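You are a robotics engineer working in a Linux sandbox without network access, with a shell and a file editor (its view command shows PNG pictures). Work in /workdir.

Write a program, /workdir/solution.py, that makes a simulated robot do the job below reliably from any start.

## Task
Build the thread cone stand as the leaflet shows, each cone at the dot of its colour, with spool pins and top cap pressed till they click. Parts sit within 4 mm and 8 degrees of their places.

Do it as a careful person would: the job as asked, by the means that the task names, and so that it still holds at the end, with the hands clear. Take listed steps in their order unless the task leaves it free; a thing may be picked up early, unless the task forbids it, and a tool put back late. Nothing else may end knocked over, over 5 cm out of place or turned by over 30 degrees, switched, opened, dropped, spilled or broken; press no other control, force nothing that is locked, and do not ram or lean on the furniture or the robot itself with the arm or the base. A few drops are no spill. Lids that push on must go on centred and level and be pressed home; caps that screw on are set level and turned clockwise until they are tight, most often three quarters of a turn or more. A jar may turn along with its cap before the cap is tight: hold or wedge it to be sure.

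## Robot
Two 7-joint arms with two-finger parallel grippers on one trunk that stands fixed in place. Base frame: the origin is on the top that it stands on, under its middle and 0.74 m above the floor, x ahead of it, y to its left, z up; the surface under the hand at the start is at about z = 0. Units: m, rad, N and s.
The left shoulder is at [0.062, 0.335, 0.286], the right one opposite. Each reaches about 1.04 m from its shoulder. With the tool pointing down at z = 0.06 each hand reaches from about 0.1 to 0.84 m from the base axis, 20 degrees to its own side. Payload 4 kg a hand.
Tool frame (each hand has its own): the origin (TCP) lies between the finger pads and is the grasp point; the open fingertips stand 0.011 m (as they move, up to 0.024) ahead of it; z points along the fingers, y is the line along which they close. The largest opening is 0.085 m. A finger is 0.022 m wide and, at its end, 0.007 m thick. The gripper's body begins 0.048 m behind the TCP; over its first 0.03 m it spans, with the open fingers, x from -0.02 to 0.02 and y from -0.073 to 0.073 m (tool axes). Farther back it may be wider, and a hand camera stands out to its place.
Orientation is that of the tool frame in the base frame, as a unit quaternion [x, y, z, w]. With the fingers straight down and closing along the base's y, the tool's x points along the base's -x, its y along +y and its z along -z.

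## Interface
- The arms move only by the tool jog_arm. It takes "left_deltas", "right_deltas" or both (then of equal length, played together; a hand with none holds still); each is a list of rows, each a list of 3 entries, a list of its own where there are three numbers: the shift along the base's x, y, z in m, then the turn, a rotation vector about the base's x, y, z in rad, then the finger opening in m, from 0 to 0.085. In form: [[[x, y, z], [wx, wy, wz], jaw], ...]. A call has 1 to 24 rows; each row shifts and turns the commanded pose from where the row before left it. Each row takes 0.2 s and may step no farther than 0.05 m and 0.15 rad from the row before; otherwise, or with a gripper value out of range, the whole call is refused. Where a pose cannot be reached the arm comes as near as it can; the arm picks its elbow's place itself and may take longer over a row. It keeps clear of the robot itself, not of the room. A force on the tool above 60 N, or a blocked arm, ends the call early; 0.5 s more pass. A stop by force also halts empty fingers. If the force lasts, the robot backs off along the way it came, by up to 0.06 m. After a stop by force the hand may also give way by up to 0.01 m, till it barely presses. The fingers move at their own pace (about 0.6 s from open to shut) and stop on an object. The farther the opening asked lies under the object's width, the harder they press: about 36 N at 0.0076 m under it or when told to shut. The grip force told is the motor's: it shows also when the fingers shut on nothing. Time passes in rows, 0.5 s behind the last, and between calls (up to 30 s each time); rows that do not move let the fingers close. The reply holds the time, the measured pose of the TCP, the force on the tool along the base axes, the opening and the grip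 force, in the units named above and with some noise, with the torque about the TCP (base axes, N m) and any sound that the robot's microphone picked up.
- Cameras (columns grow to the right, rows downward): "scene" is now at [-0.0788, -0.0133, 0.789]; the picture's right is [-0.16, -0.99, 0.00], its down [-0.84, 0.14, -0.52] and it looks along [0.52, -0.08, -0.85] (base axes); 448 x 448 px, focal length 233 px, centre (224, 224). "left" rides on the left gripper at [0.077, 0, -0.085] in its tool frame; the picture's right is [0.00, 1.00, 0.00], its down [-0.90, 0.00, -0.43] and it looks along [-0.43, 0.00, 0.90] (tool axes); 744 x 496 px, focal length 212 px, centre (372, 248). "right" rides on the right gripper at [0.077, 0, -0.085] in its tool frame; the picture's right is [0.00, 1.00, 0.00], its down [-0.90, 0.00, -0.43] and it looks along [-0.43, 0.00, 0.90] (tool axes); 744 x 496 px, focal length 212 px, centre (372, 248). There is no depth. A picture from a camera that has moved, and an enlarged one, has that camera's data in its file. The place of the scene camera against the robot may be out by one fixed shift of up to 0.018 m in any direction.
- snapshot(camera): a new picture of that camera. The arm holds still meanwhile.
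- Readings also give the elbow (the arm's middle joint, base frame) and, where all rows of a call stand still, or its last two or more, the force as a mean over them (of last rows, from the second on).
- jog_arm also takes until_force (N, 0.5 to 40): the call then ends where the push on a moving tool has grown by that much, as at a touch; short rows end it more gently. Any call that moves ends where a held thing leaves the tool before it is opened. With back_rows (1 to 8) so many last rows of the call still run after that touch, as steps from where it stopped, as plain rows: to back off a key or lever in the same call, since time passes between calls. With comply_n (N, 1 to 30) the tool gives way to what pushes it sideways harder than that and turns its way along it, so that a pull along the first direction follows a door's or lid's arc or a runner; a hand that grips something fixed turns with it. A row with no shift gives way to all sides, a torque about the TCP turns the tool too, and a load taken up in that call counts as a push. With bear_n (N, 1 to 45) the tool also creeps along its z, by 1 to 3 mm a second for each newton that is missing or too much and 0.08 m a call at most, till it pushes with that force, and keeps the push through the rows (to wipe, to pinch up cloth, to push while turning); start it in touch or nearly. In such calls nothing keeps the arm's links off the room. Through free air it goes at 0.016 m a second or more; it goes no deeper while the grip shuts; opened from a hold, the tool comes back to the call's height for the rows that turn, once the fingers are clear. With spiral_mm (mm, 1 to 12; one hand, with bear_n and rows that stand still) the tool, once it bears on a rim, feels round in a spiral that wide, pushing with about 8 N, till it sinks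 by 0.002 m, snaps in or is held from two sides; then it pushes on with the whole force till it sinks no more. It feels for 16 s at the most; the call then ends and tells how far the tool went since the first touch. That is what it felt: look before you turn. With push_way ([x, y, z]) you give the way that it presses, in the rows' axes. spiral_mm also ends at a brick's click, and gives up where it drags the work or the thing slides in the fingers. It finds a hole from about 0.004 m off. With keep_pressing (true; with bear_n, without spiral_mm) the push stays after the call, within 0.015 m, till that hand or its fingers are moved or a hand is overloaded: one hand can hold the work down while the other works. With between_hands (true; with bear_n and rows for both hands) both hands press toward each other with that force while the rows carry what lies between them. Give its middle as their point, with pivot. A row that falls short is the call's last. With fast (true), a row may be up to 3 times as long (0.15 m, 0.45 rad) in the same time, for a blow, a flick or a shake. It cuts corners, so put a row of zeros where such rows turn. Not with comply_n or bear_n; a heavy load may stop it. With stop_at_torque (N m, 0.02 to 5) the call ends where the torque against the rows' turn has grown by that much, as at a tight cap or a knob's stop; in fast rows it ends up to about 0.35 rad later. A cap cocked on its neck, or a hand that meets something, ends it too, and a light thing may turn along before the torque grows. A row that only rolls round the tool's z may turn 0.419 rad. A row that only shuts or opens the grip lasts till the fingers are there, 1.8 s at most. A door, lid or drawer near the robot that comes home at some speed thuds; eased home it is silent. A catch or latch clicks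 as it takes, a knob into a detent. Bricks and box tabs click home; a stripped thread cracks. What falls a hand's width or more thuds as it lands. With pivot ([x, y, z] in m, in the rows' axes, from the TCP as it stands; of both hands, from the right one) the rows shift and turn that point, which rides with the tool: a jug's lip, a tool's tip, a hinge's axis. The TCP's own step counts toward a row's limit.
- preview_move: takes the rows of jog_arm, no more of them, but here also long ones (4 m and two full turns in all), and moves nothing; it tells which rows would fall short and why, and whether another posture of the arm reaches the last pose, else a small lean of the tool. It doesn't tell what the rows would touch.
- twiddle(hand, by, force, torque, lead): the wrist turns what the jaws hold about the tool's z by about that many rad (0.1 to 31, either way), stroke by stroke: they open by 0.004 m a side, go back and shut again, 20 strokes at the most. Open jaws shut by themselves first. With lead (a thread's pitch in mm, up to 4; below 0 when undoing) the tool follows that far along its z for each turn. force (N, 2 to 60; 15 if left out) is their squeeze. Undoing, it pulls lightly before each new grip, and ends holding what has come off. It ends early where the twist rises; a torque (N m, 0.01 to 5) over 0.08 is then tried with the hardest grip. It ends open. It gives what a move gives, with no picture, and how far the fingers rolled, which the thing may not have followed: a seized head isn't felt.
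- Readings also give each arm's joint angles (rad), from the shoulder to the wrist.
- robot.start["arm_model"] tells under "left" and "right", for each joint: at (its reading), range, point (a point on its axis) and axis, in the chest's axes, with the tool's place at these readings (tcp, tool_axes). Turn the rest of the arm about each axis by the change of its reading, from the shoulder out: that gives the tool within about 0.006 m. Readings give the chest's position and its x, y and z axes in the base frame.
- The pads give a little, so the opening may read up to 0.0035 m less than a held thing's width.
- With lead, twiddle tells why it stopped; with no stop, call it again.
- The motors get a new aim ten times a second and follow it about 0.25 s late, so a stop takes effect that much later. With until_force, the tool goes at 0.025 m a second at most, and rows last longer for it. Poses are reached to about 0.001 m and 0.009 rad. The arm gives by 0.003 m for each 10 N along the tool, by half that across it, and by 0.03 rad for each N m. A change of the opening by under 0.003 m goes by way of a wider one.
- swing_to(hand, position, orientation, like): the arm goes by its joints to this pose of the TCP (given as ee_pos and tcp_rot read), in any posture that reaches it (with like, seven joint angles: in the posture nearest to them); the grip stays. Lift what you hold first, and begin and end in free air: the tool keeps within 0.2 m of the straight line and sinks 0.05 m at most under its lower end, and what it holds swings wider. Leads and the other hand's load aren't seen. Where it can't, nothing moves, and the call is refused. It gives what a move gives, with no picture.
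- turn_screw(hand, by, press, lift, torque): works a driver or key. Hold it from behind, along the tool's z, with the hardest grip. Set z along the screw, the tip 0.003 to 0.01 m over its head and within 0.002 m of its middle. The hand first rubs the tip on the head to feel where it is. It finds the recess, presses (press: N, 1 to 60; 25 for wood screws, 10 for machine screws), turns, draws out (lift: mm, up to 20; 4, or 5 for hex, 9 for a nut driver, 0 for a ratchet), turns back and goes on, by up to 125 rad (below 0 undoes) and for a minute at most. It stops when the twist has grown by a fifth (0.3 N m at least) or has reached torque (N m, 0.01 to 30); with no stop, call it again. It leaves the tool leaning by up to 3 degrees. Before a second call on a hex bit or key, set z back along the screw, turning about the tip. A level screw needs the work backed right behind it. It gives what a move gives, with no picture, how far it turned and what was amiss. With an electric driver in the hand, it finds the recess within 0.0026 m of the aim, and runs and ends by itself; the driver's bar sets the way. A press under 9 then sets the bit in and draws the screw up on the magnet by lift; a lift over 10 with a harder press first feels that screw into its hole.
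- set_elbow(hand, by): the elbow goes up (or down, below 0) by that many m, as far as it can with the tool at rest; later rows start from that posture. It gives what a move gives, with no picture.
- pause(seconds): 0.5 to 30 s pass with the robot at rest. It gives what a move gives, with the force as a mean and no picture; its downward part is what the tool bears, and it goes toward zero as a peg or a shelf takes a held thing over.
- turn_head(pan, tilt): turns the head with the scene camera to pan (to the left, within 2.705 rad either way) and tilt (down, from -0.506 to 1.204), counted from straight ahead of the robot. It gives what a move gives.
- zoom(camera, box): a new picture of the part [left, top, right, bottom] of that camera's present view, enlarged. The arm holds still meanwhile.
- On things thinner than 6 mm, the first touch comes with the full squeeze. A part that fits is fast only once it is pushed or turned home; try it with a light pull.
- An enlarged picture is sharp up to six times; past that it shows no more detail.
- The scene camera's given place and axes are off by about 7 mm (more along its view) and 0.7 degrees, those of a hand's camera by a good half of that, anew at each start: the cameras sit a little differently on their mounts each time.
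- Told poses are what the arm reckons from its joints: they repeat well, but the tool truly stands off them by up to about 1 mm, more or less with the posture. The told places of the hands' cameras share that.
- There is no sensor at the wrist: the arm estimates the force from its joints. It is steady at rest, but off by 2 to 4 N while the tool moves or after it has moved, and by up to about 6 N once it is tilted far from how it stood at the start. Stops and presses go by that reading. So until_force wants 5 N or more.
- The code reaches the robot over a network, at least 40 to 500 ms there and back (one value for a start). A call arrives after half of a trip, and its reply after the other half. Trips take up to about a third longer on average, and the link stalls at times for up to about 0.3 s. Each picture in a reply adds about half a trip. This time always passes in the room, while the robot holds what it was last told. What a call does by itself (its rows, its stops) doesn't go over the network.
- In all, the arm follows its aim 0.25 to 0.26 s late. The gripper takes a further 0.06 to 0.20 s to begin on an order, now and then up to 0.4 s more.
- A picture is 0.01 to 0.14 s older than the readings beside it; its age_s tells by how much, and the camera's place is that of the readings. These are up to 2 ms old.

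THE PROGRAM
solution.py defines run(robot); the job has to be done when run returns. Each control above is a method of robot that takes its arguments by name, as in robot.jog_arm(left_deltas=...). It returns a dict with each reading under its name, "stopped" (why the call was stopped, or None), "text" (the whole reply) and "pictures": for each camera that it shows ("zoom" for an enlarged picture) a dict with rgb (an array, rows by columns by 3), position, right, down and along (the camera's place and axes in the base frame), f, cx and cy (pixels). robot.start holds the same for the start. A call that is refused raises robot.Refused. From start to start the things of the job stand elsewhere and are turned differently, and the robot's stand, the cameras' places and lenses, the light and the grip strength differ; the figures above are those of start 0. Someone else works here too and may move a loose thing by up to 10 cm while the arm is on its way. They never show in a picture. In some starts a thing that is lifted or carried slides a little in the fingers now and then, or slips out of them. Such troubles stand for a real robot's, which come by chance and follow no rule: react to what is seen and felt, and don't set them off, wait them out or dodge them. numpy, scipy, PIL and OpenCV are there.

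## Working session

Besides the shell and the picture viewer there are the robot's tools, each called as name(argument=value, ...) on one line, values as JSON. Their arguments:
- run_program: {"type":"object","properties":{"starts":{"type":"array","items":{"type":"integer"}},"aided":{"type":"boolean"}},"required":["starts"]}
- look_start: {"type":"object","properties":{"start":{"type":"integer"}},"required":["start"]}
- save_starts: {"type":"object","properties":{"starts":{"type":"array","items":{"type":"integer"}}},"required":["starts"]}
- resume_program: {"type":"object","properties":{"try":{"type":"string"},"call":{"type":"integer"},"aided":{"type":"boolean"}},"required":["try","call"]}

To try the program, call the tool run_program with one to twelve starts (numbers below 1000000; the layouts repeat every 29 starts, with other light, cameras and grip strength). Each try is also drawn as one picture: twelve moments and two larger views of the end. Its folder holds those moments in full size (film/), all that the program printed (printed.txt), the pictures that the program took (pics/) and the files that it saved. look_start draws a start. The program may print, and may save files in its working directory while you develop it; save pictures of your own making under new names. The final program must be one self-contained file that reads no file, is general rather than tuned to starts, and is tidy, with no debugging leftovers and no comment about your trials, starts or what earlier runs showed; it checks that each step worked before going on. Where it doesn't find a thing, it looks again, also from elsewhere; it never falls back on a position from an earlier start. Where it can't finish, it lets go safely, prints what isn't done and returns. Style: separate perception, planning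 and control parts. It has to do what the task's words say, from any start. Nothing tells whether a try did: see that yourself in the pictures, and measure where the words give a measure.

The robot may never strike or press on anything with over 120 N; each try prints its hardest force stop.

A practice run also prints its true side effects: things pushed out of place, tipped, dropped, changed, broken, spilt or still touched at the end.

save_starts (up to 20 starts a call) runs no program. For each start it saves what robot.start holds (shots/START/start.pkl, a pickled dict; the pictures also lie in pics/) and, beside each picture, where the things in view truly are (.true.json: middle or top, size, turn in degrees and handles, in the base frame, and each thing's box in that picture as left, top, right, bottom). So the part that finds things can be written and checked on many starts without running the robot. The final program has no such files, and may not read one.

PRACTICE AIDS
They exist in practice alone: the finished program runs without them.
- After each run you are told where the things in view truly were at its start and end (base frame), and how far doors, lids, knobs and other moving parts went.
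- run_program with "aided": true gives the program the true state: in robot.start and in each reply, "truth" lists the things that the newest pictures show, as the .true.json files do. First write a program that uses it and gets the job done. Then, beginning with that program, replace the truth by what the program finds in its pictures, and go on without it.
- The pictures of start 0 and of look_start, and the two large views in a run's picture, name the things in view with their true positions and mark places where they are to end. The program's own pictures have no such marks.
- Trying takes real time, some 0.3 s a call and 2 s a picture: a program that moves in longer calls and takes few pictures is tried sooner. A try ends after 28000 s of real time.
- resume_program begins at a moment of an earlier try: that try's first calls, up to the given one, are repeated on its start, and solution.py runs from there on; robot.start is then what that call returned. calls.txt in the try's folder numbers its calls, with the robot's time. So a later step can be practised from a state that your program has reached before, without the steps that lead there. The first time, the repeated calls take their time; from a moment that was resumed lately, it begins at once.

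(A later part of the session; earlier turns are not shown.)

```bash
cd /workdir && cat src/h_chain.py src/i_plan.py
```

```text
# ======================================================================================
# Planning
# ======================================================================================

DOWN = np.diag([-1.0, 1.0, -1.0])
CAMERA = Pose([0.077, 0, -0.0843], rot(-0.4452 * Y) @ rot(np.pi / 2 * Z))


class Chain:
    """An arm's kinematics, for many postures at once."""

    def __init__(self, model, chest):
        self.rest = np.array(model["at"])
        self.limits = np.array(model["range"])
        self.points = chest.to_world(model["point"])
        self.axes = unit(np.array(model["axis"]) @ chest.R.T)
        self.tool = chest @ Pose(model["tcp"], Rotation.from_matrix(np.array(model["tool_axes"]).T).as_matrix())
        self.shoulder = self.points[1]
        self.wrist_length = np.linalg.norm(self.points[5] - self.tool.p)

    def forward(self, q):
        """For rows of joint angles: the tool's poses, and the joints' points and axes."""
        R, p = np.tile(np.eye(3), (len(q), 1, 1)), np.zeros((len(q), 3))
        points, axes = [], []
        for point, axis, angle in zip(self.points, self.axes, (q - self.rest).T):
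            points.append(p + R @ point)
            axes.append(R @ axis)
            R = R @ rot(np.outer(angle, axis))
            p = points[-1] - R @ point
        return Pose(p, R) @ self.tool, np.stack(points, 1), np.stack(axes, 1)

    def links(self, joints):
        """The column, upper arm and forearm at a posture, in the base frame."""
        shoulder, elbow, wrist = self.forward(joints[None])[1][0, [1, 3, 5]]
        return Shape([rod(shoulder * [1, 1, 0], shoulder, 0.052), rod(shoulder, elbow, 0.075), rod(elbow, wrist, 0.06)])

    def wrist_offset(self, tools):
        return tools.p - self.wrist_length * tools.axis - self.shoulder

    def solve(self, tools):
        """Elbow-up joint angles for the tool's poses, whether they are reached, and the joints' points.

        The last joint comes back within half a turn of 0 and is not held against its limit.
        """
        wrist = self.wrist_offset(tools)
        span = np.linalg.norm(wrist, axis=1)
        upper, fore = np.linalg.norm(self.points[[3, 5]] - self.points[[1, 3]], axis=1)
        bend = np.arccos(np.clip((span ** 2 - upper ** 2 - fore ** 2) / (2 * upper * fore), -1, 0.98))
        q = np.zeros((len(span), 7))
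        q[:, 0] = np.arctan2(wrist[:, 1], wrist[:, 0]) * self.axes[0, 2]
        q[:, 1] = np.arccos(wrist[:, 2] / span) - np.arctan2(fore * np.sin(bend), upper + fore * np.cos(bend))
        q[:, 3] = bend
        _, _, axes = self.forward(q)
        forearm = axes[:, 4] * np.sign(self.axes[4] @ (self.points[5] - self.points[3]))
        q[:, 5] = np.arccos(np.clip((forearm * tools.axis).sum(axis=1), -1, 1))
        q[:, 4] = signed_angle(axes[:, 5], np.cross(forearm, tools.axis), axes[:, 4])
        now, _, axes = self.forward(q)
        q[:, 6] = signed_angle(now.R[:, :, 0], tools.R[:, :, 0], axes[:, 6])
        free = [0, 1, 3, 4, 5, 6]
        for _ in range(4):
            now, points, axes = self.forward(q)
            error = np.c_[tools.p - now.p, 0.3 * rotvec_of(tools.R @ now.R.swapaxes(1, 2))]
            gain = np.concatenate([np.cross(axes, now.p[:, None] - points), 0.3 * axes], axis=2)[:, free]
            step = np.linalg.solve(gain @ gain.swapaxes(1, 2) + 1e-5 * np.eye(6), gain @ error[..., None])
            q[:, free] += step[..., 0].clip(-0.3, 0.3)
        q[:, 6] = wrap(q[:, 6])
        inside = (q[:, :6] > self.limits[:6, 0] + 0.04) & (q[:, :6] < self.limits[:6, 1] - 0.04)
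        reached = (np.abs(error).max(axis=1) < 0.002) & inside.all(axis=1)
        return q, reached & (q[:, 3] > 0.3) & (q[:, 5] > 0.15) & (np.abs(q[:, 4]) < 2.0), points


def signed_angle(a, b, about):
    """Row by row, the angle from a to b about the given axes."""
    return np.arctan2((np.cross(a, b) * about).sum(axis=1), (a * b).sum(axis=1))


def strain(q):
    """What postures cost for being near a stretched or folded arm, a straight wrist or a joint's limit."""
    excess = np.c_[0.75 - q[:, 3], 3 * (q[:, 3] - 2.35), 1.5 * (0.55 - q[:, 5]), 2 * (q[:, 5] - 1.8),
                   0.6 * (np.abs(q[:, 4]) - 1.0), np.abs(q[:, 6]) - 2.3].clip(0)
    return np.where(np.abs(q[:, 6]) < 2.85, 8 * (excess ** 2).sum(axis=1), np.inf)


def straight(a, b, step=0.04, windings=0):
    """The poses after a up to b, a row apart: the tool's z swings the short way, and it rolls about that."""
    swing = rot_between(a.axis, b.axis)
    roll = Pose(R=(swing @ a.R).T @ b.R).yaw + 2 * np.pi * windings
    count = int(np.ceil(max(np.linalg.norm(b.p - a.p) / step, np.hypot(roll, angle_of(swing)) / 0.14, 0.01)))
    t = np.arange(1, count + 1)[:, None] / count
    return Pose(a.p + t * (b.p - a.p), rot(t * rotvec_of(swing)) @ a.R @ rot(t * roll * Z))


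OPEN = 0.085
HOVER = 0.06
GRASP_PLAY, RELEASE_PLAY = 0.02, 0.012

# A way to move a part: the arm takes it at the tool pose grasp, where the part's pose in the
# tool's frame is held.
Transfer = namedtuple("Transfer", "cost arm grasp held")


@dataclass
class Load:
    """A part in the fingers, with its pose in the tool's frame and the width that they read."""
    kind: Kind
    held: Pose
    width: float

    @property
    def points(self):
        return self.held.to_world(self.kind.shape.surface)


def millimetres(length):
    return round(min(length, OPEN) * 1000)


@functools.lru_cache(maxsize=None)
def holds(kind):
    """The ways to hold a part, as (cost, pitch, the tool's pose in the part's frame), cheapest first."""
    tip = fingertip_reach(kind.width)
    zone = np.outer(np.arange(*kind.zone, 0.0005), Z)
    enough = min(0.017, 0.8 * np.ptp(kind.zone))
    found = []
    for pitch in np.radians([0] + [side * a for a in (12, 24, 35, 45, 55, 70, 90, 115, 135) for side in (1, -1)]):
        turn = rot(-Y * pitch) @ DOWN
        for depth, aside in itertools.product((0.012, 0.007, 0.0033, 0.001, -0.002, -0.0045, -0.0065),
                                              (0, -0.006, 0.006) if abs(pitch) > 0.3 else (0,)):
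            hold = Pose(kind.grip * Z + turn @ [aside, 0, depth - tip], turn)
            x, _, z = hold.to_local(zone).T
            covered = 0.0005 * ((np.abs(x) < 0.0105) & (z < tip - 0.0005) & (z > tip - 0.036)).sum()
            if covered >= 0.004:
                cost = 3 * min(pitch ** 2, 1.5 * abs(pitch)) + 3 * (1 - min(covered / enough, 1)) ** 2
                found.append((cost + 40 * abs(aside) + 10 * (0.012 - depth) + 0.1 * (pitch < 0), pitch, hold))
    return sorted(found, key=lambda entry: entry[0])


def hovering(tools):
    """The poses from which the tool comes down: above it, in the plane between the fingers."""
    closing = tools.R[..., 1]
    return tools.shifted(HOVER * unit(Z - closing * closing[..., 2:]))


def parked(arm):
    return Pose([0.24, 0.6 * np.sign(arm.chain.shoulder[1]), 0.34], rot(Z * np.sign(arm.chain.shoulder[1])) @ DOWN)


class Planner:
    """Chooses poses and paths in the room as the bench has it, leaving out the thing to be taken."""

    def __init__(self, bench, without=None):
        self.bench = bench
        self.bodies = bench.bodies(without)
        self.trunk = [(POST, Pose()), (COLUMNS, Pose())]

    def near(self):
        return [(Relief(self.bodies + self.trunk, margin), margin, price)
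                for margin, price in ((0.0025, np.inf), (0.007, 2.0), (0.016, 0.7))]

    def sky(self):
        return Relief(self.bodies, 0.022, TALLEST)

    def wide(self):
        return Relief(self.bodies + self.trunk[:1], 0.065)

    def crowding(self, tools, points):
        """What tool poses cost for bringing the points (tool frame) near other things."""
        world = tools.to_world(points)
        world[..., 2] -= 0.004 * (points[:, 2] < -0.025)
        return sum(np.where(relief.lack(world) > margin - 0.0012, price, 0) for relief, margin, price in self.near)

    def reached(self, arm, tools):
        """The arm's postures at the tool poses, and which of them it can take with its links clear."""
        q, reached, joints = arm.chain.solve(tools)
        shares = np.linspace(0, 1, 6)[:, None]
        links = [joints[:, None, a] + shares * (joints[:, None, b] - joints[:, None, a]) for a, b in ((1, 3), (3, 5))]
        return q, reached & (self.wide.lack(np.concatenate(links, axis=1)) < 0)

    def effort(self, arm, tools, rise=0.0):
        """What tool poses cost the arm, if it must also reach them from higher by rise."""
        q, reached = self.reached(arm, stack([tools, tools.shifted(rise * Z)]))
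        cost = np.where(reached, strain(q), np.inf).reshape(2, -1).max(axis=0)
        return cost + 0.06 * np.abs(q[:len(cost), 6] - arm.joints[6])

    def transfers(self, thing, goals, arms, limit):
        """The ways to take the thing to one of the goal poses that cost less than limit, cheapest first."""
        kind = thing.kind
        sources = thing.pose @ kind.symmetries
        shut = millimetres(kind.width)
        taking, leaving = (hand_points(shut, millimetres(kind.width + play)) for play in (GRASP_PLAY, RELEASE_PLAY))
        found, efforts = [], {}
        for own, pitch, hold in holds(kind):
            if own > limit:
                break
            grasps, places = sources @ hold, goals @ hold
            if (pitch, arms[0]) not in efforts:
                for arm in arms:
                    efforts[pitch, arm] = (self.effort(arm, grasps, 0.1) + 0.4 * arm.resting,
                                           self.effort(arm, places, 0.1))
            able = [arm for arm in arms if sum(e.min() for e in efforts[pitch, arm]) + own < limit]
            if not able:
                continue
            take = own + self.crowding(grasps, taking) + 0.5 * (np.pi - grasps.tilt) + 6 * grasps.R[:, 2, 1] ** 2
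            leave = self.crowding(places, leaving) if take.min() < limit else np.inf
            for arm in able:
                cost = take + efforts[pitch, arm][0] + (leave + efforts[pitch, arm][1]).min()
                found += [Transfer(cost[i], arm, grasps[i], hold.inverse()) for i in np.flatnonzero(cost < limit)]
            if found:
                limit = min(limit, min(way.cost for way in found) + 2.5)
        return varied(sorted(found, key=lambda way: way.cost))

    def placings(self, arm, load, goals):
        """Those of the goal poses at which the arm can leave its load, best first."""
        tools = goals @ load.held.inverse()
        cost = self.effort(arm, tools, 0.1)
        cost += self.crowding(tools, hand_points(millimetres(load.width), millimetres(load.width + RELEASE_PLAY)))
        return [goals[i] for i in cheapest(cost, 4)]

    def peeks(self, arm, load, goal, step):
        """Tool poses near the goal from which the camera sees both the load and where it goes in."""
        offsets = np.concatenate([circle(r, step.entry + up, 8) for r, up in ((0.016, 0.016), (0.034, 0.022))])
        parts = goal.shifted(offsets)
        tools = parts @ load.held.inverse()
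        target = self.bench.target(step)
        mouth = np.concatenate([circle(r, step.entry + 0.001, 8) + goal.p for r in (0.005, 0.012)])
        others = [t.body for t in self.bench.seated.values() if t.pose is not target[1]]
        cost = self.effort(arm, tools) + 25 * np.linalg.norm(offsets[:, :2], axis=1)
        cost += self.crowding(tools, np.r_[hand_points(millimetres(load.width)), load.points])
        for i in np.flatnonzero(np.isfinite(cost)):
            screens = others + [(load.kind.shape, parts[i]), (finger_shape(millimetres(load.width)), tools[i])]
            cost[i] += 5 * (1 - in_sight(mouth, (tools[i] @ CAMERA).p, screens).mean())
        return [tools[i] for i in cheapest(cost, 4)]

    def viewpoints(self, arm, points, distance, near, unlike=()):
        """Tool poses from which the camera sees the points, best first: close to the pose near, and
        turned and moved away from those in unlike."""
        middle = points.mean(axis=0)
        outward = unit(np.cross(middle - arm.chain.shoulder, Z))
        turns = (rot(np.outer((0, 0.4, 0.8, -0.4), outward))[:, None] @ rot(np.outer(compass(12), Z)) @ DOWN).reshape(-1, 3, 3)
        ways = unit(np.concatenate([[Z], circle(0.35, 1, 6), circle(0.8, 1, 8)]))
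        eyes = middle + np.concatenate([ways * distance * more for more in (1, 1.25)])
        hidden = np.array([1 - in_sight(points, eye, self.bodies + self.trunk).mean() for eye in eyes])
        cost = 6 * hidden + 2 * (1 - unit(eyes - middle)[:, 2]) + 6 * np.linalg.norm(eyes - middle, axis=1)
        tools = Pose(eyes[:, None] - turns @ CAMERA.p, turns).flat()
        local = (tools @ CAMERA).inverse().to_world(points)
        across, down = (local[..., :2] / np.maximum(local[..., 2:], 1e-3)).transpose(2, 0, 1)
        cost = np.repeat(cost, len(turns)) + 6 * ((np.abs(across) > 1.2) | (down < -0.95) | (down > 0.08)).mean(axis=1)
        cost += 0.3 * angle_of(tools.R @ near.R.T) + np.linalg.norm(tools.p - near.p, axis=1)
        for other in unlike:
            cost += 2 * (1.7 - angle_of(tools.R @ other.R.T)).clip(0)
            cost += 12 * (0.14 - np.linalg.norm(tools.p - other.p, axis=1)).clip(0)
        best = cheapest(cost, 500)
        tools, hand = tools[best], hand_points(millimetres(arm.width))
        cost = cost[best] + self.effort(arm, tools) + 2 * self.crowding(tools, hand)
        cost[self.sky.lack(tools.to_world(hand)) > 0] = np.inf
        return [tools[i] for i in cheapest(cost, 6)]

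    def free_spots(self, thing, arms):
        """A few level, free places that the arms reach with ease."""
        grid = np.stack(np.meshgrid(np.arange(0.15, 0.7, 0.02), np.arange(-0.45, 0.45, 0.02), 0), -1).reshape(-1, 3)
        pads = grid[:, None] + np.concatenate([circle(r, 0, 16) for r in (0.02, thing.kind.shape.radius + 0.012)])
        level = np.ptp(self.bench.ground.under(pads), axis=1) < 0.001
        grid[:, 2] = self.bench.ground.under(grid)
        spans = np.array([np.linalg.norm((grid - arm.chain.shoulder)[:, :2], axis=1) for arm in arms])
        cost = 20 * (np.abs(spans - 0.47) - 0.1).clip(0).sum(axis=0) + np.linalg.norm(grid - self.bench.plate.p, axis=1)
        relief, margin, _ = self.near[-1]
        for radius, price in ((0.03, np.inf), (0.055, 2.0), (0.08, 0.7)):
            cost += np.where(relief.lack(grid[:, None] + circle(radius, 0.008, 24)) > margin, price, 0)
        cost[~level | (grid[:, 2] > MAT_TOP + 0.001)] = np.inf
        spots = []
        for i in cheapest(cost, len(cost)):
            if len(spots) < 3 and all(np.linalg.norm(grid[i] - spot) > 0.12 for spot in spots):
                spots.append(grid[i])
        return spots

    def routes(self, arm, goal, load=None):
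        """Paths from the arm's pose to the goal that are in reach and clear, the simplest first."""
        start = arm.aim
        points = hand_points(millimetres(arm.width), millimetres(arm.opening if load is None else load.width))
        points = points if load is None else np.r_[points, load.points]
        short = straight(start, goal, 0.005)
        if len(short.p) < 13 and (self.crowding(short, points) < 2).all() and self._feasible(arm, short):
            yield straight(start, goal)
        inner = [self._drawn_in(arm, pose) for pose in (start, goal)]
        trunk = Relief(self.trunk, 0.004)
        for a, b in ((start, goal), inner, (inner[0], Pose(inner[0].p, goal.R)), (Pose(inner[1].p, start.R), inner[1])):
            for windings in (0, 1, -1):
                path = stack([start, straight(start, a, 0.03), straight(a, b, 0.03, windings), straight(b, goal, 0.03)])
                heights = path.p[:, 2] + maximum_filter1d(self.sky.lack(path.to_world(points)).clip(0), 3)
                heights = np.minimum(np.maximum.accumulate(heights), np.maximum.accumulate(heights[::-1])[::-1])
                path = stack([path.at_height(heights), goal])
                if (trunk.lack(path.to_world(points)) < 0.003).all() and self._feasible(arm, path):
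                    yield path

    def _feasible(self, arm, path):
        q, reached = self.reached(arm, path)
        roll = np.unwrap(np.r_[arm.joints[6], q[:, 6]])
        return reached[len(q) // 4:].all() and abs(roll[-1]) < np.pi and np.abs(roll).max() < max(3.0, abs(roll[1]) + 0.2)

    @staticmethod
    def _drawn_in(arm, tool):
        """The pose shifted so that the wrist is at an easy distance, toward the arm's own side of the post."""
        wrist = arm.chain.wrist_offset(tool) * [1, 1, 0]
        side = np.sign(arm.chain.shoulder[1])
        bearing = side * max(side * np.arctan2(wrist[1], wrist[0]), -0.8)
        span = np.clip(np.linalg.norm(wrist), 0.38, 0.5)
        return tool.shifted(span * np.array([np.cos(bearing), np.sin(bearing), 0]) - wrist)


def cheapest(cost, count):
    order = np.argsort(cost)[:count]
    return order[np.isfinite(cost[order])]


def varied(transfers, count=10):
    """The first transfers that differ clearly from each other."""
    kept = []
    for way in transfers:
        if len(kept) < count and all(way.arm is not old.arm or angle_of(way.grasp.R @ old.grasp.R.T) > 0.35 for old in kept):
            kept.append(way)
    return kept
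```

```bash
cd /workdir && cat src/m_control.py src/p_job.py
```

```text
# ======================================================================================
# Control
# ======================================================================================

class Trouble(Exception):
    """A step did not go as planned; the text says how."""


class Arm:
    """One arm; aim is the commanded pose of its tool, and load what it holds."""

    def __init__(self, robot, side):
        self.robot, self.side = robot, side
        start = robot.start
        self.chain = Chain(start["arm_model"][side], Pose(start["chest position"], np.array(start["chest axes"]).T))
        self.clicked, self.resting, self.load = False, False, None
        self._read(start)
        self.aim, self.opening = self.pose, OPEN

    def _read(self, reply):
        side = self.side
        self.pose = Pose(reply[side + "_ee_pos"], Rotation.from_quat(reply[side + "_tcp_rot"]).as_matrix())
        self.width = reply[side + "_gripper_width"]
        self.joints = np.array(reply[side + "_joint angles"])
        sounds = " ".join(line for line in reply["text"].splitlines() if line.startswith("heard"))
        self.clicked = self.clicked or "snap" in sounds or "click" in sounds
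        return reply["stopped"]

    def _rows(self, poses):
        before = stack([self.aim, poses[:-1]])
        turns = rotvec_of(poses.R @ before.R.swapaxes(1, 2))
        return {self.side + "_deltas": [[shift.tolist(), turn.tolist(), self.opening]
                                        for shift, turn in zip(poses.p - before.p, turns)]}

    def jog(self, poses, **how):
        """Runs through the poses, one to a row; returns why the arm stopped early, or None."""
        self.resting = False
        for part in np.array_split(np.arange(len(poses.p)), -(-len(poses.p) // 24)):
            stopped = self._read(self.robot.jog_arm(**self._rows(poses[part]), **how))
            self.aim = poses[part[-1]]
            if stopped:
                self.aim = Pose(self.pose.p, self.aim.R if how else self.pose.R)
            if self.load and self.width < 0.4 * self.load.width:
                raise Trouble(f"the {self.load.kind.name} slipped out of the fingers")
            if stopped:
                return stopped
        return None

    def can_follow(self, path):
        picked = np.unique(np.linspace(0, len(path.p) - 1, 24).round().astype(int))
        try:
            return "every row is in reach" in self.robot.preview_move(**self._rows(path[picked]))["text"]
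        except self.robot.Refused:
            return False

    def follow(self, path):
        """A move through free air along the path, eased at its end."""
        stops = stack([self.aim, path])
        legs = [straight(stops[i], stops[i + 1], 0.045) for i in range(len(path.p))]
        rows = stack([leg for i, leg in enumerate(legs) if gap(stops[i], stops[i + 1]) > 1e-6] + [path[-1]])
        stopped = self.jog(rows)
        if not stopped and 0.0015 < gap(self.pose, self.aim) < 0.03:
            self.aim = self.pose
            stopped = self.jog(stack([straight(self.aim, path[-1]), path[-1]]))
        if stopped or gap(self.pose, path[-1]) > 0.004:
            self.aim = self.pose
            raise Trouble(f"the {self.side} arm did not get through: {stopped or 'it fell short'}")
        self.aim = self.aim.shifted(0.4 * (self.pose.p - self.aim.p))

    def go(self, pose, step=0.03):
        self.follow(straight(self.aim, pose, step))

    def feel(self, pose, force, step=0.004):
        """Goes toward the pose until the push has grown by force; returns whether it touched."""
        return self.jog(straight(self.aim, pose, step), until_force=force) is not None

    def grip(self, opening):
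        self.opening = float(np.clip(opening, 0, OPEN))
        self.jog(stack([self.aim] * 2))

    def release(self):
        load, self.load = self.load, None
        self.grip(load.width + RELEASE_PLAY)

    def raise_elbow(self):
        self._read(self.robot.set_elbow(hand=self.side, by=0.15))
        self.aim = self.pose


def gap(a, b):
    """How far two poses differ, as a length."""
    return max(np.linalg.norm(a.p - b.p), 0.15 * np.linalg.norm(rotvec_of(a.R @ b.R.T)))


# ======================================================================================
# The job
# ======================================================================================

class Builder:
    """Surveys the table and carries out the leaflet's steps, checking each."""

    def __init__(self, robot):
        self.robot = robot
        self.arms = [Arm(robot, side) for side in ("left", "right")]
        self.eyes = Eyes(robot, {arm.side: arm for arm in self.arms})
        self.bench, self.steps = None, []

    # ---- moving about

    def travel(self, arm, goals, then=None):
        """Moves to the first of the goals that has a clear route and returns its number. then gives,
        for a goal's number, a pose that must be in reach from there."""
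        for other in self.arms:
            if other is not arm:
                self.park(other)
        planner = Planner(self.bench)
        for retry in (False, True):
            for number, goal in enumerate(goals):
                for path in itertools.islice(planner.routes(arm, goal, arm.load), 3):
                    if arm.can_follow(stack([path, then(number)]) if then else path):
                        arm.follow(path)
                        return number
            if goals and not retry:
                arm.raise_elbow()
        raise Trouble(f"the {arm.side} arm finds no way")

    def park(self, arm):
        if not arm.resting:
            path = next(filter(arm.can_follow, Planner(self.bench).routes(arm, parked(arm), arm.load)), None)
            if path is None:
                raise Trouble(f"the {arm.side} arm finds no way back")
            arm.follow(path)
            arm.resting = True

    def look_at(self, arm, points, distance, near=None, unlike=(), without=None):
        planner = Planner(self.bench, without)
        self.travel(arm, planner.viewpoints(arm, points, distance, near or arm.aim, unlike))

    def nearer_arm(self, point):
        return min(self.arms, key=lambda arm: np.linalg.norm(point - arm.chain.shoulder) + 0.1 * arm.resting)

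    # ---- finding things

    def survey(self):
        for arm in self.arms:
            arm.go(arm.aim.at_height(max(arm.aim.p[2], parked(arm).p[2])))
            arm.go(parked(arm), 0.04)
            arm.raise_elbow()
            arm.resting = True
        views, plate, colours, board = self.find_stand()
        self.bench = Bench(upright(board.p * [1, 1, 0], board.yaw), plate)
        self.steps = leaflet_steps(colours)
        close = self.calibrate(self.nearer_arm(plate.p))
        guess = self.bench.plate @ plate.inverse() @ self.bench.board
        self.bench.board = fit_shape(BOARD, guess, close, [0.004, 0.004, 0, 0, 0, 0.01],
                                     screens=[(PLATE, self.bench.plate)]).pose
        self.bench.put_plate(self.bench.plate)
        self.bench.fill_rack(close)
        self.eyes.mounts["scene"] = views[0].told.inverse() @ self.bench.board @ board.inverse() @ views[0].told
        for view in views:
            view.pose = view.told @ self.eyes.mounts["scene"]
        for view in views[1:] + close:
            self.bench.update(view)
        self.search(lambda: not self.bench.unseen(), seen=views[1:] + close, limit=8)

    def find_stand(self):
        """Scene views, with the plate, its dots' colours and the board as the scene camera has them."""
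        for pan, tilt in ((0, 1.05), (0.3, 0.95), (-0.3, 0.95)):
            self.robot.turn_head(pan=pan, tilt=tilt)
            views = self.scene_views()
            for plate, colours in filter(None, map(find_plate, views[1:])):
                board = find_board(views[0], plate)
                if board:
                    spread = [0.002, 0.002, 0.004, 0.005, 0.005, 0.005]
                    return views, plate, colours, fit_shape(BOARD, board, views, spread, screens=[(PLATE, plate)]).pose
        raise Trouble("the base plate on its board is not to be seen")

    def scene_views(self):
        """The scene camera's whole view, then enlarged parts that cover the table."""
        return [self.eyes.take("scene")] + [self.eyes.take("scene", rectangle(0.25, 0.27, 0.03, (x, y)))
                                            for y in (0, -0.33, 0.33) for x in (0.5, 0.2, 0.85)]

    def calibrate(self, arm):
        """Measures a hand camera's place on its mount, and the plate with it; returns wide views."""
        poses, zooms, wide = [], [], []
        for _ in range(6):
            self.look_at(arm, self.bench.plate.to_world(PLATE.corners[4:8]), 0.3, unlike=poses)
            poses.append(arm.pose)
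            zooms.append(self.eyes.take(arm.side, around(PLATE, self.bench.plate, 0.035)))
            wide.append(self.eyes.take(arm.side))
            found = find_plate(zooms[0]) or find_plate(zooms[-1])
            result = calibrate(zooms, found[0] if found else self.bench.plate) if len(zooms) >= 3 else None
            if result:
                self.eyes.mounts[arm.side] = result[0]
                self.bench.put_plate(result[1])
                for view in wide:
                    view.pose = view.told @ result[0]
                return wide
        raise Trouble(f"the {arm.side} camera cannot make out the plate")

    def search(self, found, start=None, seen=(), limit=16, kinds=None):
        """Looks over the table from the hands, first at start and at what the views in seen hide, until found."""
        local = np.stack(np.meshgrid(np.arange(-0.5, 0.51, 0.04), np.arange(-0.4, 0.2, 0.04), 0.02), -1).reshape(-1, 3)
        spots = self.bench.board.to_world(local)
        spots = spots[(spots[:, 0] > 0.02) & (spots[:, 0] < 1.03)]
        spots = spots[(POST.distance(spots) > 0.02) & (COLUMNS.distance(spots) > 0.02)]
        rank = np.linalg.norm(spots - (self.bench.board.p if start is None else start), axis=1)
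        rank += np.any([view.shows(spots, self.bench.bodies()) for view in seen], axis=0)
        spots = spots[np.argsort(rank)]
        for _ in range(limit):
            if found() or not len(spots):
                break
            arm = self.nearer_arm(spots[0])
            try:
                self.look_at(arm, circle(0.04, 0, 8) + spots[0], 0.27)
            except Trouble:
                spots = spots[np.linalg.norm(spots - spots[0], axis=1) > 0.05]
                continue
            view = self.eyes.take(arm.side)
            self.bench.update(view, kinds)
            spots = spots[1:][~(view.shows(spots[1:], self.bench.bodies(), 20) & (view.scale(spots[1:]) > 550))]
        return found()

    # ---- taking a part

    def choose(self, step):
        """A thing for the step, with the ways to take it and whether they lead straight to its seat."""
        if not self.search(lambda: self.bench.free(step.kind), start=self.lost_at, kinds=[step.kind]):
            raise Trouble(f"no {step.kind.name} is to be found")
        seat = self.bench.seat(step)
        things = sorted(self.bench.free(step.kind),
                        key=lambda t: np.linalg.norm(t.middle - seat.p) - 0.3 * (t.rating > 0.55) - t.inspected)
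        for direct, limit in ((True, 6), (False, 16), (True, 16)):
            for thing in things:
                planner = Planner(self.bench, thing)
                for goals in [seat @ step.kind.symmetries] if direct else self.resting_places(planner, thing):
                    ways = planner.transfers(thing, goals, self.arms, limit)
                    if ways:
                        return thing, ways, None if direct else goals
        self.bench.forget(things[0], ghost=not things[0].inspected)
        raise Trouble(f"the {step.kind.name} cannot be taken where it is")

    def resting_places(self, planner, thing):
        """Poses at which a part may be set down for a better grip: standing, or else on its side."""
        kind = thing.kind
        if kind.slim or thing.staged > 2:
            return []
        spots = planner.free_spots(thing, self.arms)
        standing = [upright(spot, self.bench.plate.yaw) @ kind.symmetries for spot in spots]
        turns = attitudes(kind)[np.abs(attitudes(kind)[:, 2, 2]) < 0.5]
        lying = [resting(kind.shape, turns, spot, self.bench.ground) for spot in spots if thing.pose.tilt > 2.3 and len(turns)]
        return [stack(goals) for goals in (standing, lying) if goals]

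    def fetch(self, step):
        """Picks up a part for the step in a grip that suits its seat; returns the arm that has it."""
        for _ in range(12):
            thing, ways, stage = self.choose(step)
            arm = ways[0].arm
            if arm.side not in self.eyes.mounts:
                self.calibrate(arm)
            elif not thing.inspected:
                self.inspect(arm, thing, hovering(ways[0].grasp))
            elif self.take(thing, [way for way in ways if way.arm is arm]):
                if stage is None:
                    return arm
                self.set_down(arm, stage, thing.staged + 1)
        raise Trouble(f"the {step.kind.name} was not picked up")

    def inspect(self, arm, thing, near):
        """Measures a loose thing from close by, and forgets it if it is not there."""
        shape, tried = thing.kind.shape, []
        while len(tried) < 2 and thing in self.bench.things and not thing.inspected:
            self.look_at(arm, thing.pose.to_world(shape.corners), 0.22 + 0.3 * shape.radius, near, tried, thing)
            tried.append(arm.pose)
            self.bench.update(self.eyes.take(arm.side), self.bench.missing + [thing.kind])
            if thing in self.bench.things:
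                self.bench.inspect(self.eyes.take(arm.side, around(*thing.body, 0.025)), thing)
        if thing in self.bench.things and not thing.inspected:
            self.bench.forget(thing, ghost=True)

    def take(self, thing, ways):
        """Grips the thing in the first way that works out; returns False if it has to be looked at anew."""
        arm, kind = ways[0].arm, thing.kind
        arm.opening = min(OPEN, kind.width + GRASP_PLAY)
        way = ways[self.travel(arm, [hovering(way.grasp) for way in ways], lambda i: ways[i].grasp)]
        view = self.eyes.take(arm.side, around(*thing.body, 0.012))
        fit = refit(view, thing, self.bench.bodies(thing))
        if fit.support < 0.3 or np.linalg.norm(fit.pose.to_world(kind.shape.middle) - thing.middle) > 0.006:
            thing.state, thing.inspected = "loose", False
            return False
        grasp = fit.pose @ thing.pose.inverse() @ way.grasp
        arm.go(hovering(grasp).shifted(0.3 * (grasp.p - hovering(grasp).p)))
        for force in (7, 9):
            touched = arm.feel(grasp, force) and gap(arm.pose, grasp) > 0.003
            if not touched:
                break
        tool = arm.pose
        if not touched:
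            arm.grip(0)
        if touched or not -0.005 < arm.width - kind.width < 0.007:
            arm.grip(kind.width + GRASP_PLAY)
            arm.go(hovering(grasp))
            thing.state, thing.inspected = "loose", False
            return False
        self.bench.forget(thing)
        slip = (tool.inverse() @ grasp).p * [1, 0, 1]
        arm.load = Load(kind, way.held.shifted(slip), arm.width)
        arm.go(arm.aim.shifted(0.03 * Z), 0.01)
        return True

    def set_down(self, arm, goals, staged):
        """Leaves the load at one of the goal poses, to be taken again."""
        load = arm.load
        places = Planner(self.bench).placings(arm, load, goals)
        tools = [place @ load.held.inverse() for place in places]
        number = self.travel(arm, [tool.shifted(0.04 * Z) for tool in tools], lambda i: tools[i])
        self.measure_load(arm, self.eyes.take(arm.side, around(load.kind.shape, arm.pose @ load.held, 0.02)))
        tool = places[number] @ load.held.inverse()
        arm.go(tool.shifted(0.015 * Z))
        for _ in range(3):
            if not arm.feel(tool.shifted(-0.006 * Z), 5, 0.002) or arm.pose.p[2] < tool.p[2] + 0.004:
                break
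        arm.release()
        self.bench.things.append(Thing(load.kind, places[number], scale=1000, staged=staged))
        arm.go(hovering(arm.aim))

    # ---- putting a part in

    def measure_load(self, arm, view):
        """Fits the load's pose in the fingers; returns whether it was made out."""
        load, fits = arm.load, []
        pivot = arm.pose.to_world(0.012 * Z)
        for spread in ([0.0008, 0.0005, 0.0015, 0.004, 0.015, 0.006], [0.002, 0.0005, 0.006, 0.004, 0.08, 0.02]):
            fits.append(fit_shape(load.kind.shape, arm.pose @ load.held, [view], spread, arm.pose.R, pivot))
        fit = fits[fits[1].support > fits[0].support + 0.05]
        if fit.support > 0.3:
            load.held = arm.pose.inverse() @ fit.pose
        return fit.support > 0.3

    def sight_in(self, arm, step):
        """Brings the load near its seat and measures both; returns the pose that the load must take."""
        load = arm.load
        for _ in range(4):
            planner = Planner(self.bench)
            ways = [(goal, peek) for goal in planner.placings(arm, load, self.bench.seat(step) @ step.kind.symmetries)
                    for peek in planner.peeks(arm, load, goal, step)[:2]]
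            goal = ways[self.travel(arm, [peek for _, peek in ways], lambda i: ways[i][0] @ load.held.inverse())][0]
            mouth, before = goal.p + step.entry * Z, load.held
            view = self.eyes.take(arm.side, np.r_[around(load.kind.shape, arm.pose @ load.held, 0.012),
                                                  circle(0.02, 0, 8) + mouth])
            if not self.measure_load(arm, view) or gap(before, load.held) > 0.008:
                continue
            shape, pose = self.bench.target(step)
            screens = [(load.kind.shape, arm.pose @ load.held)] + [t.body for t in self.bench.things if t.pose is not pose]
            fit = fit_shape(shape, pose, [view], [0.0018, 0.0018, 0, 0.004, 0.004, 0.006], pivot=mouth, screens=screens)
            if fit.support > 0.3:
                return goal.shifted(((fit.pose @ pose.inverse()).to_world(mouth) - mouth) * [1, 1, 0])
        raise Trouble(f"the seat of the {step.kind.name} was not made out")

    def slide_in(self, arm, step, goal):
        """Lowers the load onto its seat, feeling round the mouth if it stands on the rim; returns
        whether it is home."""
        home = goal @ arm.load.held.inverse()
        for offset in np.r_[[np.zeros(3)], circle(0.0014, 0, 5)]:
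            tool = home.shifted(offset)
            arm.go(tool.shifted((step.entry + 0.005) * Z))
            arm.clicked = False
            arm.feel(tool.shifted(-0.004 * Z), 6, 0.002 + 0.03 * step.entry)
            if step.clicks:
                arm.feel(tool.shifted(-0.016 * Z), 24, 0.001)
                if arm.clicked:
                    return True
            else:
                if arm.pose.p[2] - home.p[2] > 0.0025:
                    arm.feel(tool.shifted(-0.006 * Z), 11, 0.002)
                if arm.pose.p[2] - home.p[2] < 0.005:
                    return True
            arm.go(arm.aim.at_height(home.p[2] + step.entry + 0.005))
        return False

    def install(self, step):
        arm = next((arm for arm in self.arms if arm.load), None) or self.fetch(step)
        goal = self.sight_in(arm, step)
        if not self.slide_in(arm, step, goal):
            raise Trouble(f"the {step.kind.name} did not go in")
        arm.release()
        arm.go(hovering(arm.aim))
        shape = step.kind.shape
        view = self.eyes.take(arm.side, around(shape, goal, 0.012))
        fit = fit_shape(shape, goal, [view], [0.0015, 0.0015, 0.001, 0.008, 0.008, 0], screens=self.bench.bodies())
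        if fit.support < 0.25:
            raise Trouble(f"the {step.kind.name} is not on its seat")
        self.bench.note_seated(step, Pose(fit.pose.p, goal.R).at_height(goal.p[2]))

    def recover(self):
        """Puts the arms and the bench in order after a trouble."""
        for arm in self.arms:
            if arm.load and arm.width < 0.4 * arm.load.width:
                self.lost_at, arm.load = arm.pose.p, None
                arm.grip(OPEN)

    def build(self):
        self.lost_at = None
        self.survey()
        for step in self.steps:
            for attempts_left in reversed(range(5)):
                try:
                    self.install(step)
                    break
                except Trouble as trouble:
                    print(f"Trouble: {trouble}.")
                    self.recover()
                    if not attempts_left:
                        raise


def run(robot):
    builder = Builder(robot)
    try:
        builder.build()
        print("The stand is built.")
    except Trouble as trouble:
        print(f"Stopped: {trouble}.")
    for arm in builder.arms:
        builder.park(arm)
```

```bash
cd /workdir && cat src/d_fit.py src/e_colour.py
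```

```text
# ======================================================================================
# Perception
# ======================================================================================

class View:
    """One picture with its camera; screens are (shape, pose) pairs that stand in its way."""

    def __init__(self, picture, mount=Pose(), screens=()):
        axes = np.array([picture["right"], picture["down"], picture["along"]], float).T
        self.told = Pose(picture["position"], Rotation.from_matrix(axes).as_matrix())
        self.pose = self.told @ mount
        self.f = float(picture["f"])
        self.centre = np.array([picture["cx"], picture["cy"]]) - 0.5
        self.rgb = np.asarray(picture["rgb"], np.uint8)
        self.size = np.array(self.rgb.shape[1::-1])
        self.screens = list(screens)
        self.tone = np.log(cv2.GaussianBlur(self.rgb.astype(np.float32), (0, 0), 0.8) + 25)
        self.masks = {}

    def project(self, points):
        q = self.pose.to_local(points)
        return self.centre + self.f * q[..., :2] / np.maximum(q[..., 2:], 1e-3)

    def on_level(self, pixels, z):
        """Where the pixels' rays meet the level plane at height z."""
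        flat = (np.asarray(pixels, float) - self.centre) / self.f
        rays = np.concatenate([flat, np.ones_like(flat[..., :1])], axis=-1) @ self.pose.R.T
        return self.pose.p + rays * (z - self.pose.p[2]) / np.minimum(rays[..., 2:], -1e-3)

    def scale(self, point):
        """Pixels per metre at a point."""
        return self.f / np.maximum(self.pose.to_local(point)[..., 2], 0.02)

    def shows(self, points, screens=(), margin=3):
        """Which points are inside the picture and behind no screen."""
        pixels = self.project(points)
        inside = ((pixels > margin) & (pixels < self.size - margin)).all(axis=1)
        return inside & in_sight(points, self.pose.p, [*self.screens, *screens])

    def blind(self):
        """The pixels in which a screen hides the table."""
        grid = np.stack(np.meshgrid(*(np.arange(4, n, 8) for n in self.size)), axis=-1)
        hidden = ~in_sight(self.on_level(grid.reshape(-1, 2), 0.03), self.pose.p, self.screens)
        hidden = cv2.dilate(hidden.reshape(grid.shape[:2]).astype(np.uint8), np.ones((2, 2), np.uint8))
        return cv2.resize(hidden, tuple(self.size.tolist()), interpolation=cv2.INTER_NEAREST) > 0


def in_sight(points, eye, screens):
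    """Which points no screen hides from the eye."""
    free = np.ones(len(points), bool)
    for shape, pose in screens:
        rays, middle = unit(points - eye), pose.to_world(shape.middle) - eye
        near = free & (np.linalg.norm(np.cross(rays, middle), axis=1) < shape.radius)
        if near.any():
            free[near] = ~shape.hides(pose.to_local(points[near]), pose.to_local(eye), 0.0)
    return free


class EdgeSearch:
    """The colour steps that one view has across the edges of a shape at an expected pose."""

    def __init__(self, view, shape, pose, pivot, reach, screens):
        scale = view.scale(pose.to_world(shape.middle))
        local, along = shape.edges(pose.to_local(view.pose.p), max(6 / scale, shape.radius / 40))
        points, along = pose.to_world(local), along @ pose.R.T
        pixels = view.project(points)
        tangent = (view.project(points + 1e-4 * along) - pixels) / (1e-4 * scale)
        length = np.linalg.norm(tangent, axis=1)
        keep = view.shows(points, screens, 5) & (length > 0.12)
        self.total, self.scale = len(points), scale
        self.points, self.pixels = points[keep], pixels[keep]
        tangent = tangent[keep] / length[keep, None]
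        self.normal = tangent[:, ::-1] * [1, -1]
        shifts = np.array([((view.project(self.points + 1e-5 * axis) - self.pixels) * self.normal).sum(axis=1)
                           for axis in np.eye(3)]).T / 1e-5
        self.jacobian = np.c_[shifts, np.cross(self.points - pivot, shifts)]
        self.half = int(np.clip(reach * scale, 4, 110)) + 3
        self.steps = self._steps(view, tangent) if keep.any() else np.zeros((0, 2 * self.half + 1))

    def _steps(self, view, tangent):
        offsets = np.arange(-self.half - 3, self.half + 4)
        line = self.pixels[:, None] + offsets[None, :, None] * self.normal[:, None]
        profile = np.mean([cv2.remap(view.tone, (line + side * tangent[:, None]).astype(np.float32), None,
                                     cv2.INTER_LINEAR, borderMode=cv2.BORDER_REPLICATE)
                           for side in (-2, 0, 2)], axis=0)
        step = (profile[:, 4:-2] - profile[:, 2:-4] + 0.5 * (profile[:, 5:-1] - profile[:, 1:-5])) / 1.5
        grey = step.mean(axis=2, keepdims=True)
        return np.sqrt(grey[..., 0] ** 2 + 2 * ((step - grey) ** 2).sum(axis=2))

    def peaks(self):
        """For each edge point and whole offset: the strength (0 to 1) and true offset of a step."""
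        before, here, after = self.steps[:, :-2], self.steps[:, 1:-1], self.steps[:, 2:]
        strength = np.where((here > before) & (here >= after), here ** 2 / (here ** 2 + 0.07 ** 2), 0)
        fraction = (after - before) / np.maximum(2 * (2 * here - before - after), 1e-9)
        return strength, np.arange(1 - self.half, self.half) + fraction.clip(-0.5, 0.5)


# A fitted pose; shown is the share of its edges in view, support the share of those that the
# pictures bear out.
Fit = namedtuple("Fit", "pose support shown")


def search_offset(searches, basis, rng):
    """The change of pose, in units of its prior, that brings most edges onto colour steps."""
    best = np.zeros((1, basis.shape[1]))
    peaks = [s.peaks()[0].astype(np.float32) for s in searches]
    gains = [s.jacobian @ basis for s in searches]
    for spread, count, kept in ((1.0, 1500, 30), (0.3, 900, 15), (0.1, 600, 8), (0.04, 400, 1)):
        trials = best[rng.integers(len(best), size=count)] + spread * rng.normal(size=(count, best.shape[1]))
        trials = np.r_[best, trials]
        score = -0.004 * sum(map(len, peaks)) * (trials ** 2).sum(axis=1)
        for search, strength, gain in zip(searches, peaks, gains):
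            width = max(1.2, 0.2 * spread * np.median(np.linalg.norm(gain, axis=1)))
            near = strength.copy()
            for k in range(1, min(int(2.5 * width) + 1, strength.shape[1])):
                weight = np.exp(-0.5 * (k / width) ** 2)
                near[:, k:] = np.maximum(near[:, k:], weight * strength[:, :-k])
                near[:, :-k] = np.maximum(near[:, :-k], weight * strength[:, k:])
            near = np.pad(near, ((0, 0), (1, 1)))
            index = np.rint(trials @ gain.T + search.half).astype(int).clip(0, near.shape[1] - 1)
            score += near[np.arange(len(near)), index].sum(axis=1)
        best = trials[np.argsort(-score)[:kept]]
    return best[0]


def settle_offset(searches, basis, offset, noise):
    """Weighted least squares on the nearest colour steps; offset is the change made so far."""
    change = np.zeros_like(offset)
    peaks = [s.peaks() for s in searches]
    for width in (2.5, 1.5, 1.2):
        normal, rhs, held = np.eye(len(offset)), -offset.copy(), 0.0
        for search, (strength, place) in zip(searches, peaks):
            gain = search.jacobian @ basis
            blur = max(width, 0.00012 * width * search.scale)
            match = strength * np.exp(-0.5 * ((place - (gain @ change)[:, None]) / blur) ** 2)
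            rows, nearest = np.arange(len(match)), match.argmax(axis=1)
            weight = match[rows, nearest] / (0.4 ** 2 + (noise * search.scale) ** 2) * min(1, 25 / len(rows))
            normal += gain.T @ (gain * weight[:, None])
            rhs += gain.T @ (weight * place[rows, nearest])
            held += match[rows, nearest].sum()
        change = np.linalg.solve(normal, rhs)
    return change, held


def fit_shape(shape, pose, views, spread, axes=np.eye(3), pivot=None, screens=(), noise=0.0001):
    """Fits a shape's edges to the views, starting from pose.

    spread is how far it may be off: three shifts along the axes, three turns about them through
    the pivot. What has a spread of 0 is held fixed.
    """
    spread = np.asarray(spread, float)
    pivot = pose.to_world(shape.middle) if pivot is None else pivot
    basis = (np.kron(np.eye(2), axes) * spread)[:, spread > 0]
    offset = np.zeros(basis.shape[1])
    reach = 2.5 * max(spread[:3].max(), spread[3:].max() * shape.radius)
    rng = np.random.default_rng(0)

    def moved():
        change = basis @ offset
        return pose.turned_about(pivot, rot(change[3:])).shifted(change[:3]), pivot + change[:3]

    for stage in range(5):
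        searches = [EdgeSearch(v, shape, *moved(), reach if stage == 0 else 0.001, screens) for v in views]
        total = sum(s.total for s in searches)
        searches = [s for s in searches if len(s.points) >= 6]
        if not searches:
            return Fit(pose, 0.0, 0.0)
        if stage == 0:
            offset = search_offset(searches, basis, rng)
        else:
            change, held = settle_offset(searches, basis, offset, noise)
            offset = offset + change
    count = sum(len(s.points) for s in searches)
    return Fit(moved()[0], held / count, count / total)


def mat_colour(rgb):
    """The pink mat's colour in a picture, or None where too little of it shows."""
    colour = cv2.blur(rgb, (3, 3))[::2, ::2].astype(np.float32) + 4
    red, green, blue = np.log(colour).transpose(2, 0, 1)
    magenta = red + blue - 2 * green
    pink = (magenta > 0.2) & (magenta < 0.52) & (red - blue > 0) & (red - blue < 0.47) & (colour[..., 0] > 55)
    pink = cv2.erode(pink.astype(np.uint8), np.ones((3, 3), np.uint8)) > 0
    if pink.mean() < 0.01:
        return None
    colour = colour[pink]
    light = colour.sum(axis=1)
    return np.median(colour[light >= np.percentile(light, 40)], axis=0)


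def colour_masks(view, reference):
    """Sorts the pixels by material; colours count relative to the mat's, which cancels the cast."""
    tone = np.log((cv2.GaussianBlur(view.rgb.astype(np.float32), (0, 0), 0.8) + 4) / reference)
    light, red, blue = tone.mean(axis=2), tone[..., 0] - tone[..., 1], tone[..., 2] - tone[..., 1]
    neutral = (red > -0.42) & (red < -0.11) & (np.abs(blue) < 0.13)
    return {
        "mat": (np.abs(red) < 0.13) & (np.abs(blue) < 0.11) & (light > -0.7),
        "yellow": (blue < -0.58) & (np.abs(red + 0.03) < 0.14),
        "red": (red > 0.3) & (blue > -0.22),
        "green": (red < -0.48) & (blue < -0.2),
        "blue": (red < -0.25) & (blue > 0.2),
        "brass": (blue < -0.42) & (red > -0.23) & (red < 0.4) & (light > -1.3),
        "grey": neutral & (blue - red > 0.12) & (light > -0.85) & (light < 0.12),
        "black": (light < -0.5) & (red > -0.5) & (red < 0) & (np.abs(blue) < 0.2),
        "steel": neutral,
    }


def seen_area(view, pixel, area, z):
    """The level area at height z that so many pixels cover."""
    middle, right, below = view.on_level(pixel + np.array([[0, 0], [1, 0], [0, 1]]), z)
    return area * abs(np.cross(right - middle, below - middle)[2])


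def find_dots(view, colour):
    """The places of the patches that have the colour and the size of a dot on the plate."""
    top = MAT_TOP + PLATE_TOP
    _, _, stats, centres = cv2.connectedComponentsWithStats(view.masks[colour].astype(np.uint8))
    return [view.on_level(centre, top) for centre, area in zip(centres[1:], stats[1:, cv2.CC_STAT_AREA])
            if area >= 4 and 0.3 < seen_area(view, centre, area, top) / (np.pi * DOT_RADIUS ** 2) < 2.6][:12]


def find_plate(view):
    """The plate's pose and the colours of its dots in the order of HOLES_X, or None."""
    best = None
    for row in map(np.array, itertools.product(*(find_dots(view, colour) for colour in COLOURS))):
        middle = row.mean(axis=0)
        along = unit(row[np.linalg.norm(row - middle, axis=1).argmax()] - middle)
        order = np.argsort((row - middle) @ along)
        if np.abs(row[order] - middle - np.outer(HOLES_X, along)).max() > 0.008:
            continue
        for sign in (1, -1):
            pose = upright(middle - PLATE_TOP * Z, np.arctan2(sign * along[1], sign * along[0]))
            pose = pose.shifted(-DOTS_Y * pose.R[:, 1])
            fit = fit_shape(PLATE, pose, [view], [0.004, 0.004, 0.005, 0, 0, 0.01])
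            if fit.support > 0.35 and (best is None or fit.support > best[0].support):
                best = fit, [COLOURS[i] for i in order[::sign]]
    return best and (best[0].pose.at_height(MAT_TOP), best[1])


def find_board(view, plate):
    """The pose of the board that the plate stands on, from the outline of its mat, or None."""
    mat = cv2.morphologyEx((view.masks["mat"] & ~view.blind).astype(np.uint8), cv2.MORPH_OPEN, np.ones((3, 3)))
    spots = view.on_level(np.argwhere(mat)[:, ::-1], MAT_TOP)
    spots = spots[np.linalg.norm(spots - plate.p, axis=1) < 0.6]
    if len(spots) < 500:
        return None
    best = None
    for yaw in plate.yaw + np.linspace(-0.3, 0.3, 13):
        local, middle, count = upright(plate.p, yaw).to_local(spots), np.zeros(3), 0
        for axis, half in enumerate(MAT_HALF):
            shifts = np.arange(-0.15, 0.15, 0.004)
            ordered = np.sort(local[:, axis])
            inside = np.searchsorted(ordered, shifts + half) - np.searchsorted(ordered, shifts - half)
            middle[axis], count = shifts[inside > 0.997 * inside.max()].mean(), count + inside.max()
        if best is None or count > best[0]:
            best = count, (upright(plate.p, yaw) @ Pose(middle)).at_height(0)
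    fit = fit_shape(BOARD, best[1], [view], [0.012, 0.012, 0.008, 0.01, 0.01, 0.03], screens=[(PLATE, plate)])
    return fit.pose if fit.support > 0.2 else None


def calibrate(views, plate):
    """A hand camera's true place on its mount and the plate's pose, from views of the plate."""
    marks = np.array([(x, y, PLATE_TOP) for x in HOLES_X for y in (0, DOTS_Y)])
    seen = []
    for view in views:
        fit = fit_shape(PLATE, plate, [view], [0.005, 0.005, 0.005, 0.005, 0.005, 0.02])
        fit = fit_shape(PLATE, fit.pose, [view], [0.001, 0.001, 0.001, 0.01, 0.01, 0.005])
        if fit.support > 0.4 and fit.shown > 0.5:
            seen.append((view, view.project(fit.pose.to_world(marks))))
    if len(seen) < 3:
        return None

    def poses(x):
        return Pose(x[:3], rot(x[3:6])), upright(plate.p + [x[6], x[7], 0], plate.yaw + x[8])

    def misfit(x):
        mount, base = poses(x)
        slack = x[9:].reshape(-1, 6)
        errors = [x[:3] / 0.004, x[3:6] / 0.008, (slack / ([0.0003] * 3 + [0.0008] * 3)).ravel()]
        for (view, pixels), give in zip(seen, slack):
            q = (view.told @ mount @ Pose(give[:3], rot(give[3:]))).to_local(base.to_world(marks))
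            errors.append((view.centre + view.f * q[:, :2] / q[:, 2:] - pixels).ravel() / 0.2)
        return np.concatenate(errors)

    solution = least_squares(misfit, np.zeros(9 + 6 * len(seen)), x_scale=0.001)
    return poses(solution.x) if solution.cost < 60 * len(seen) else None
```

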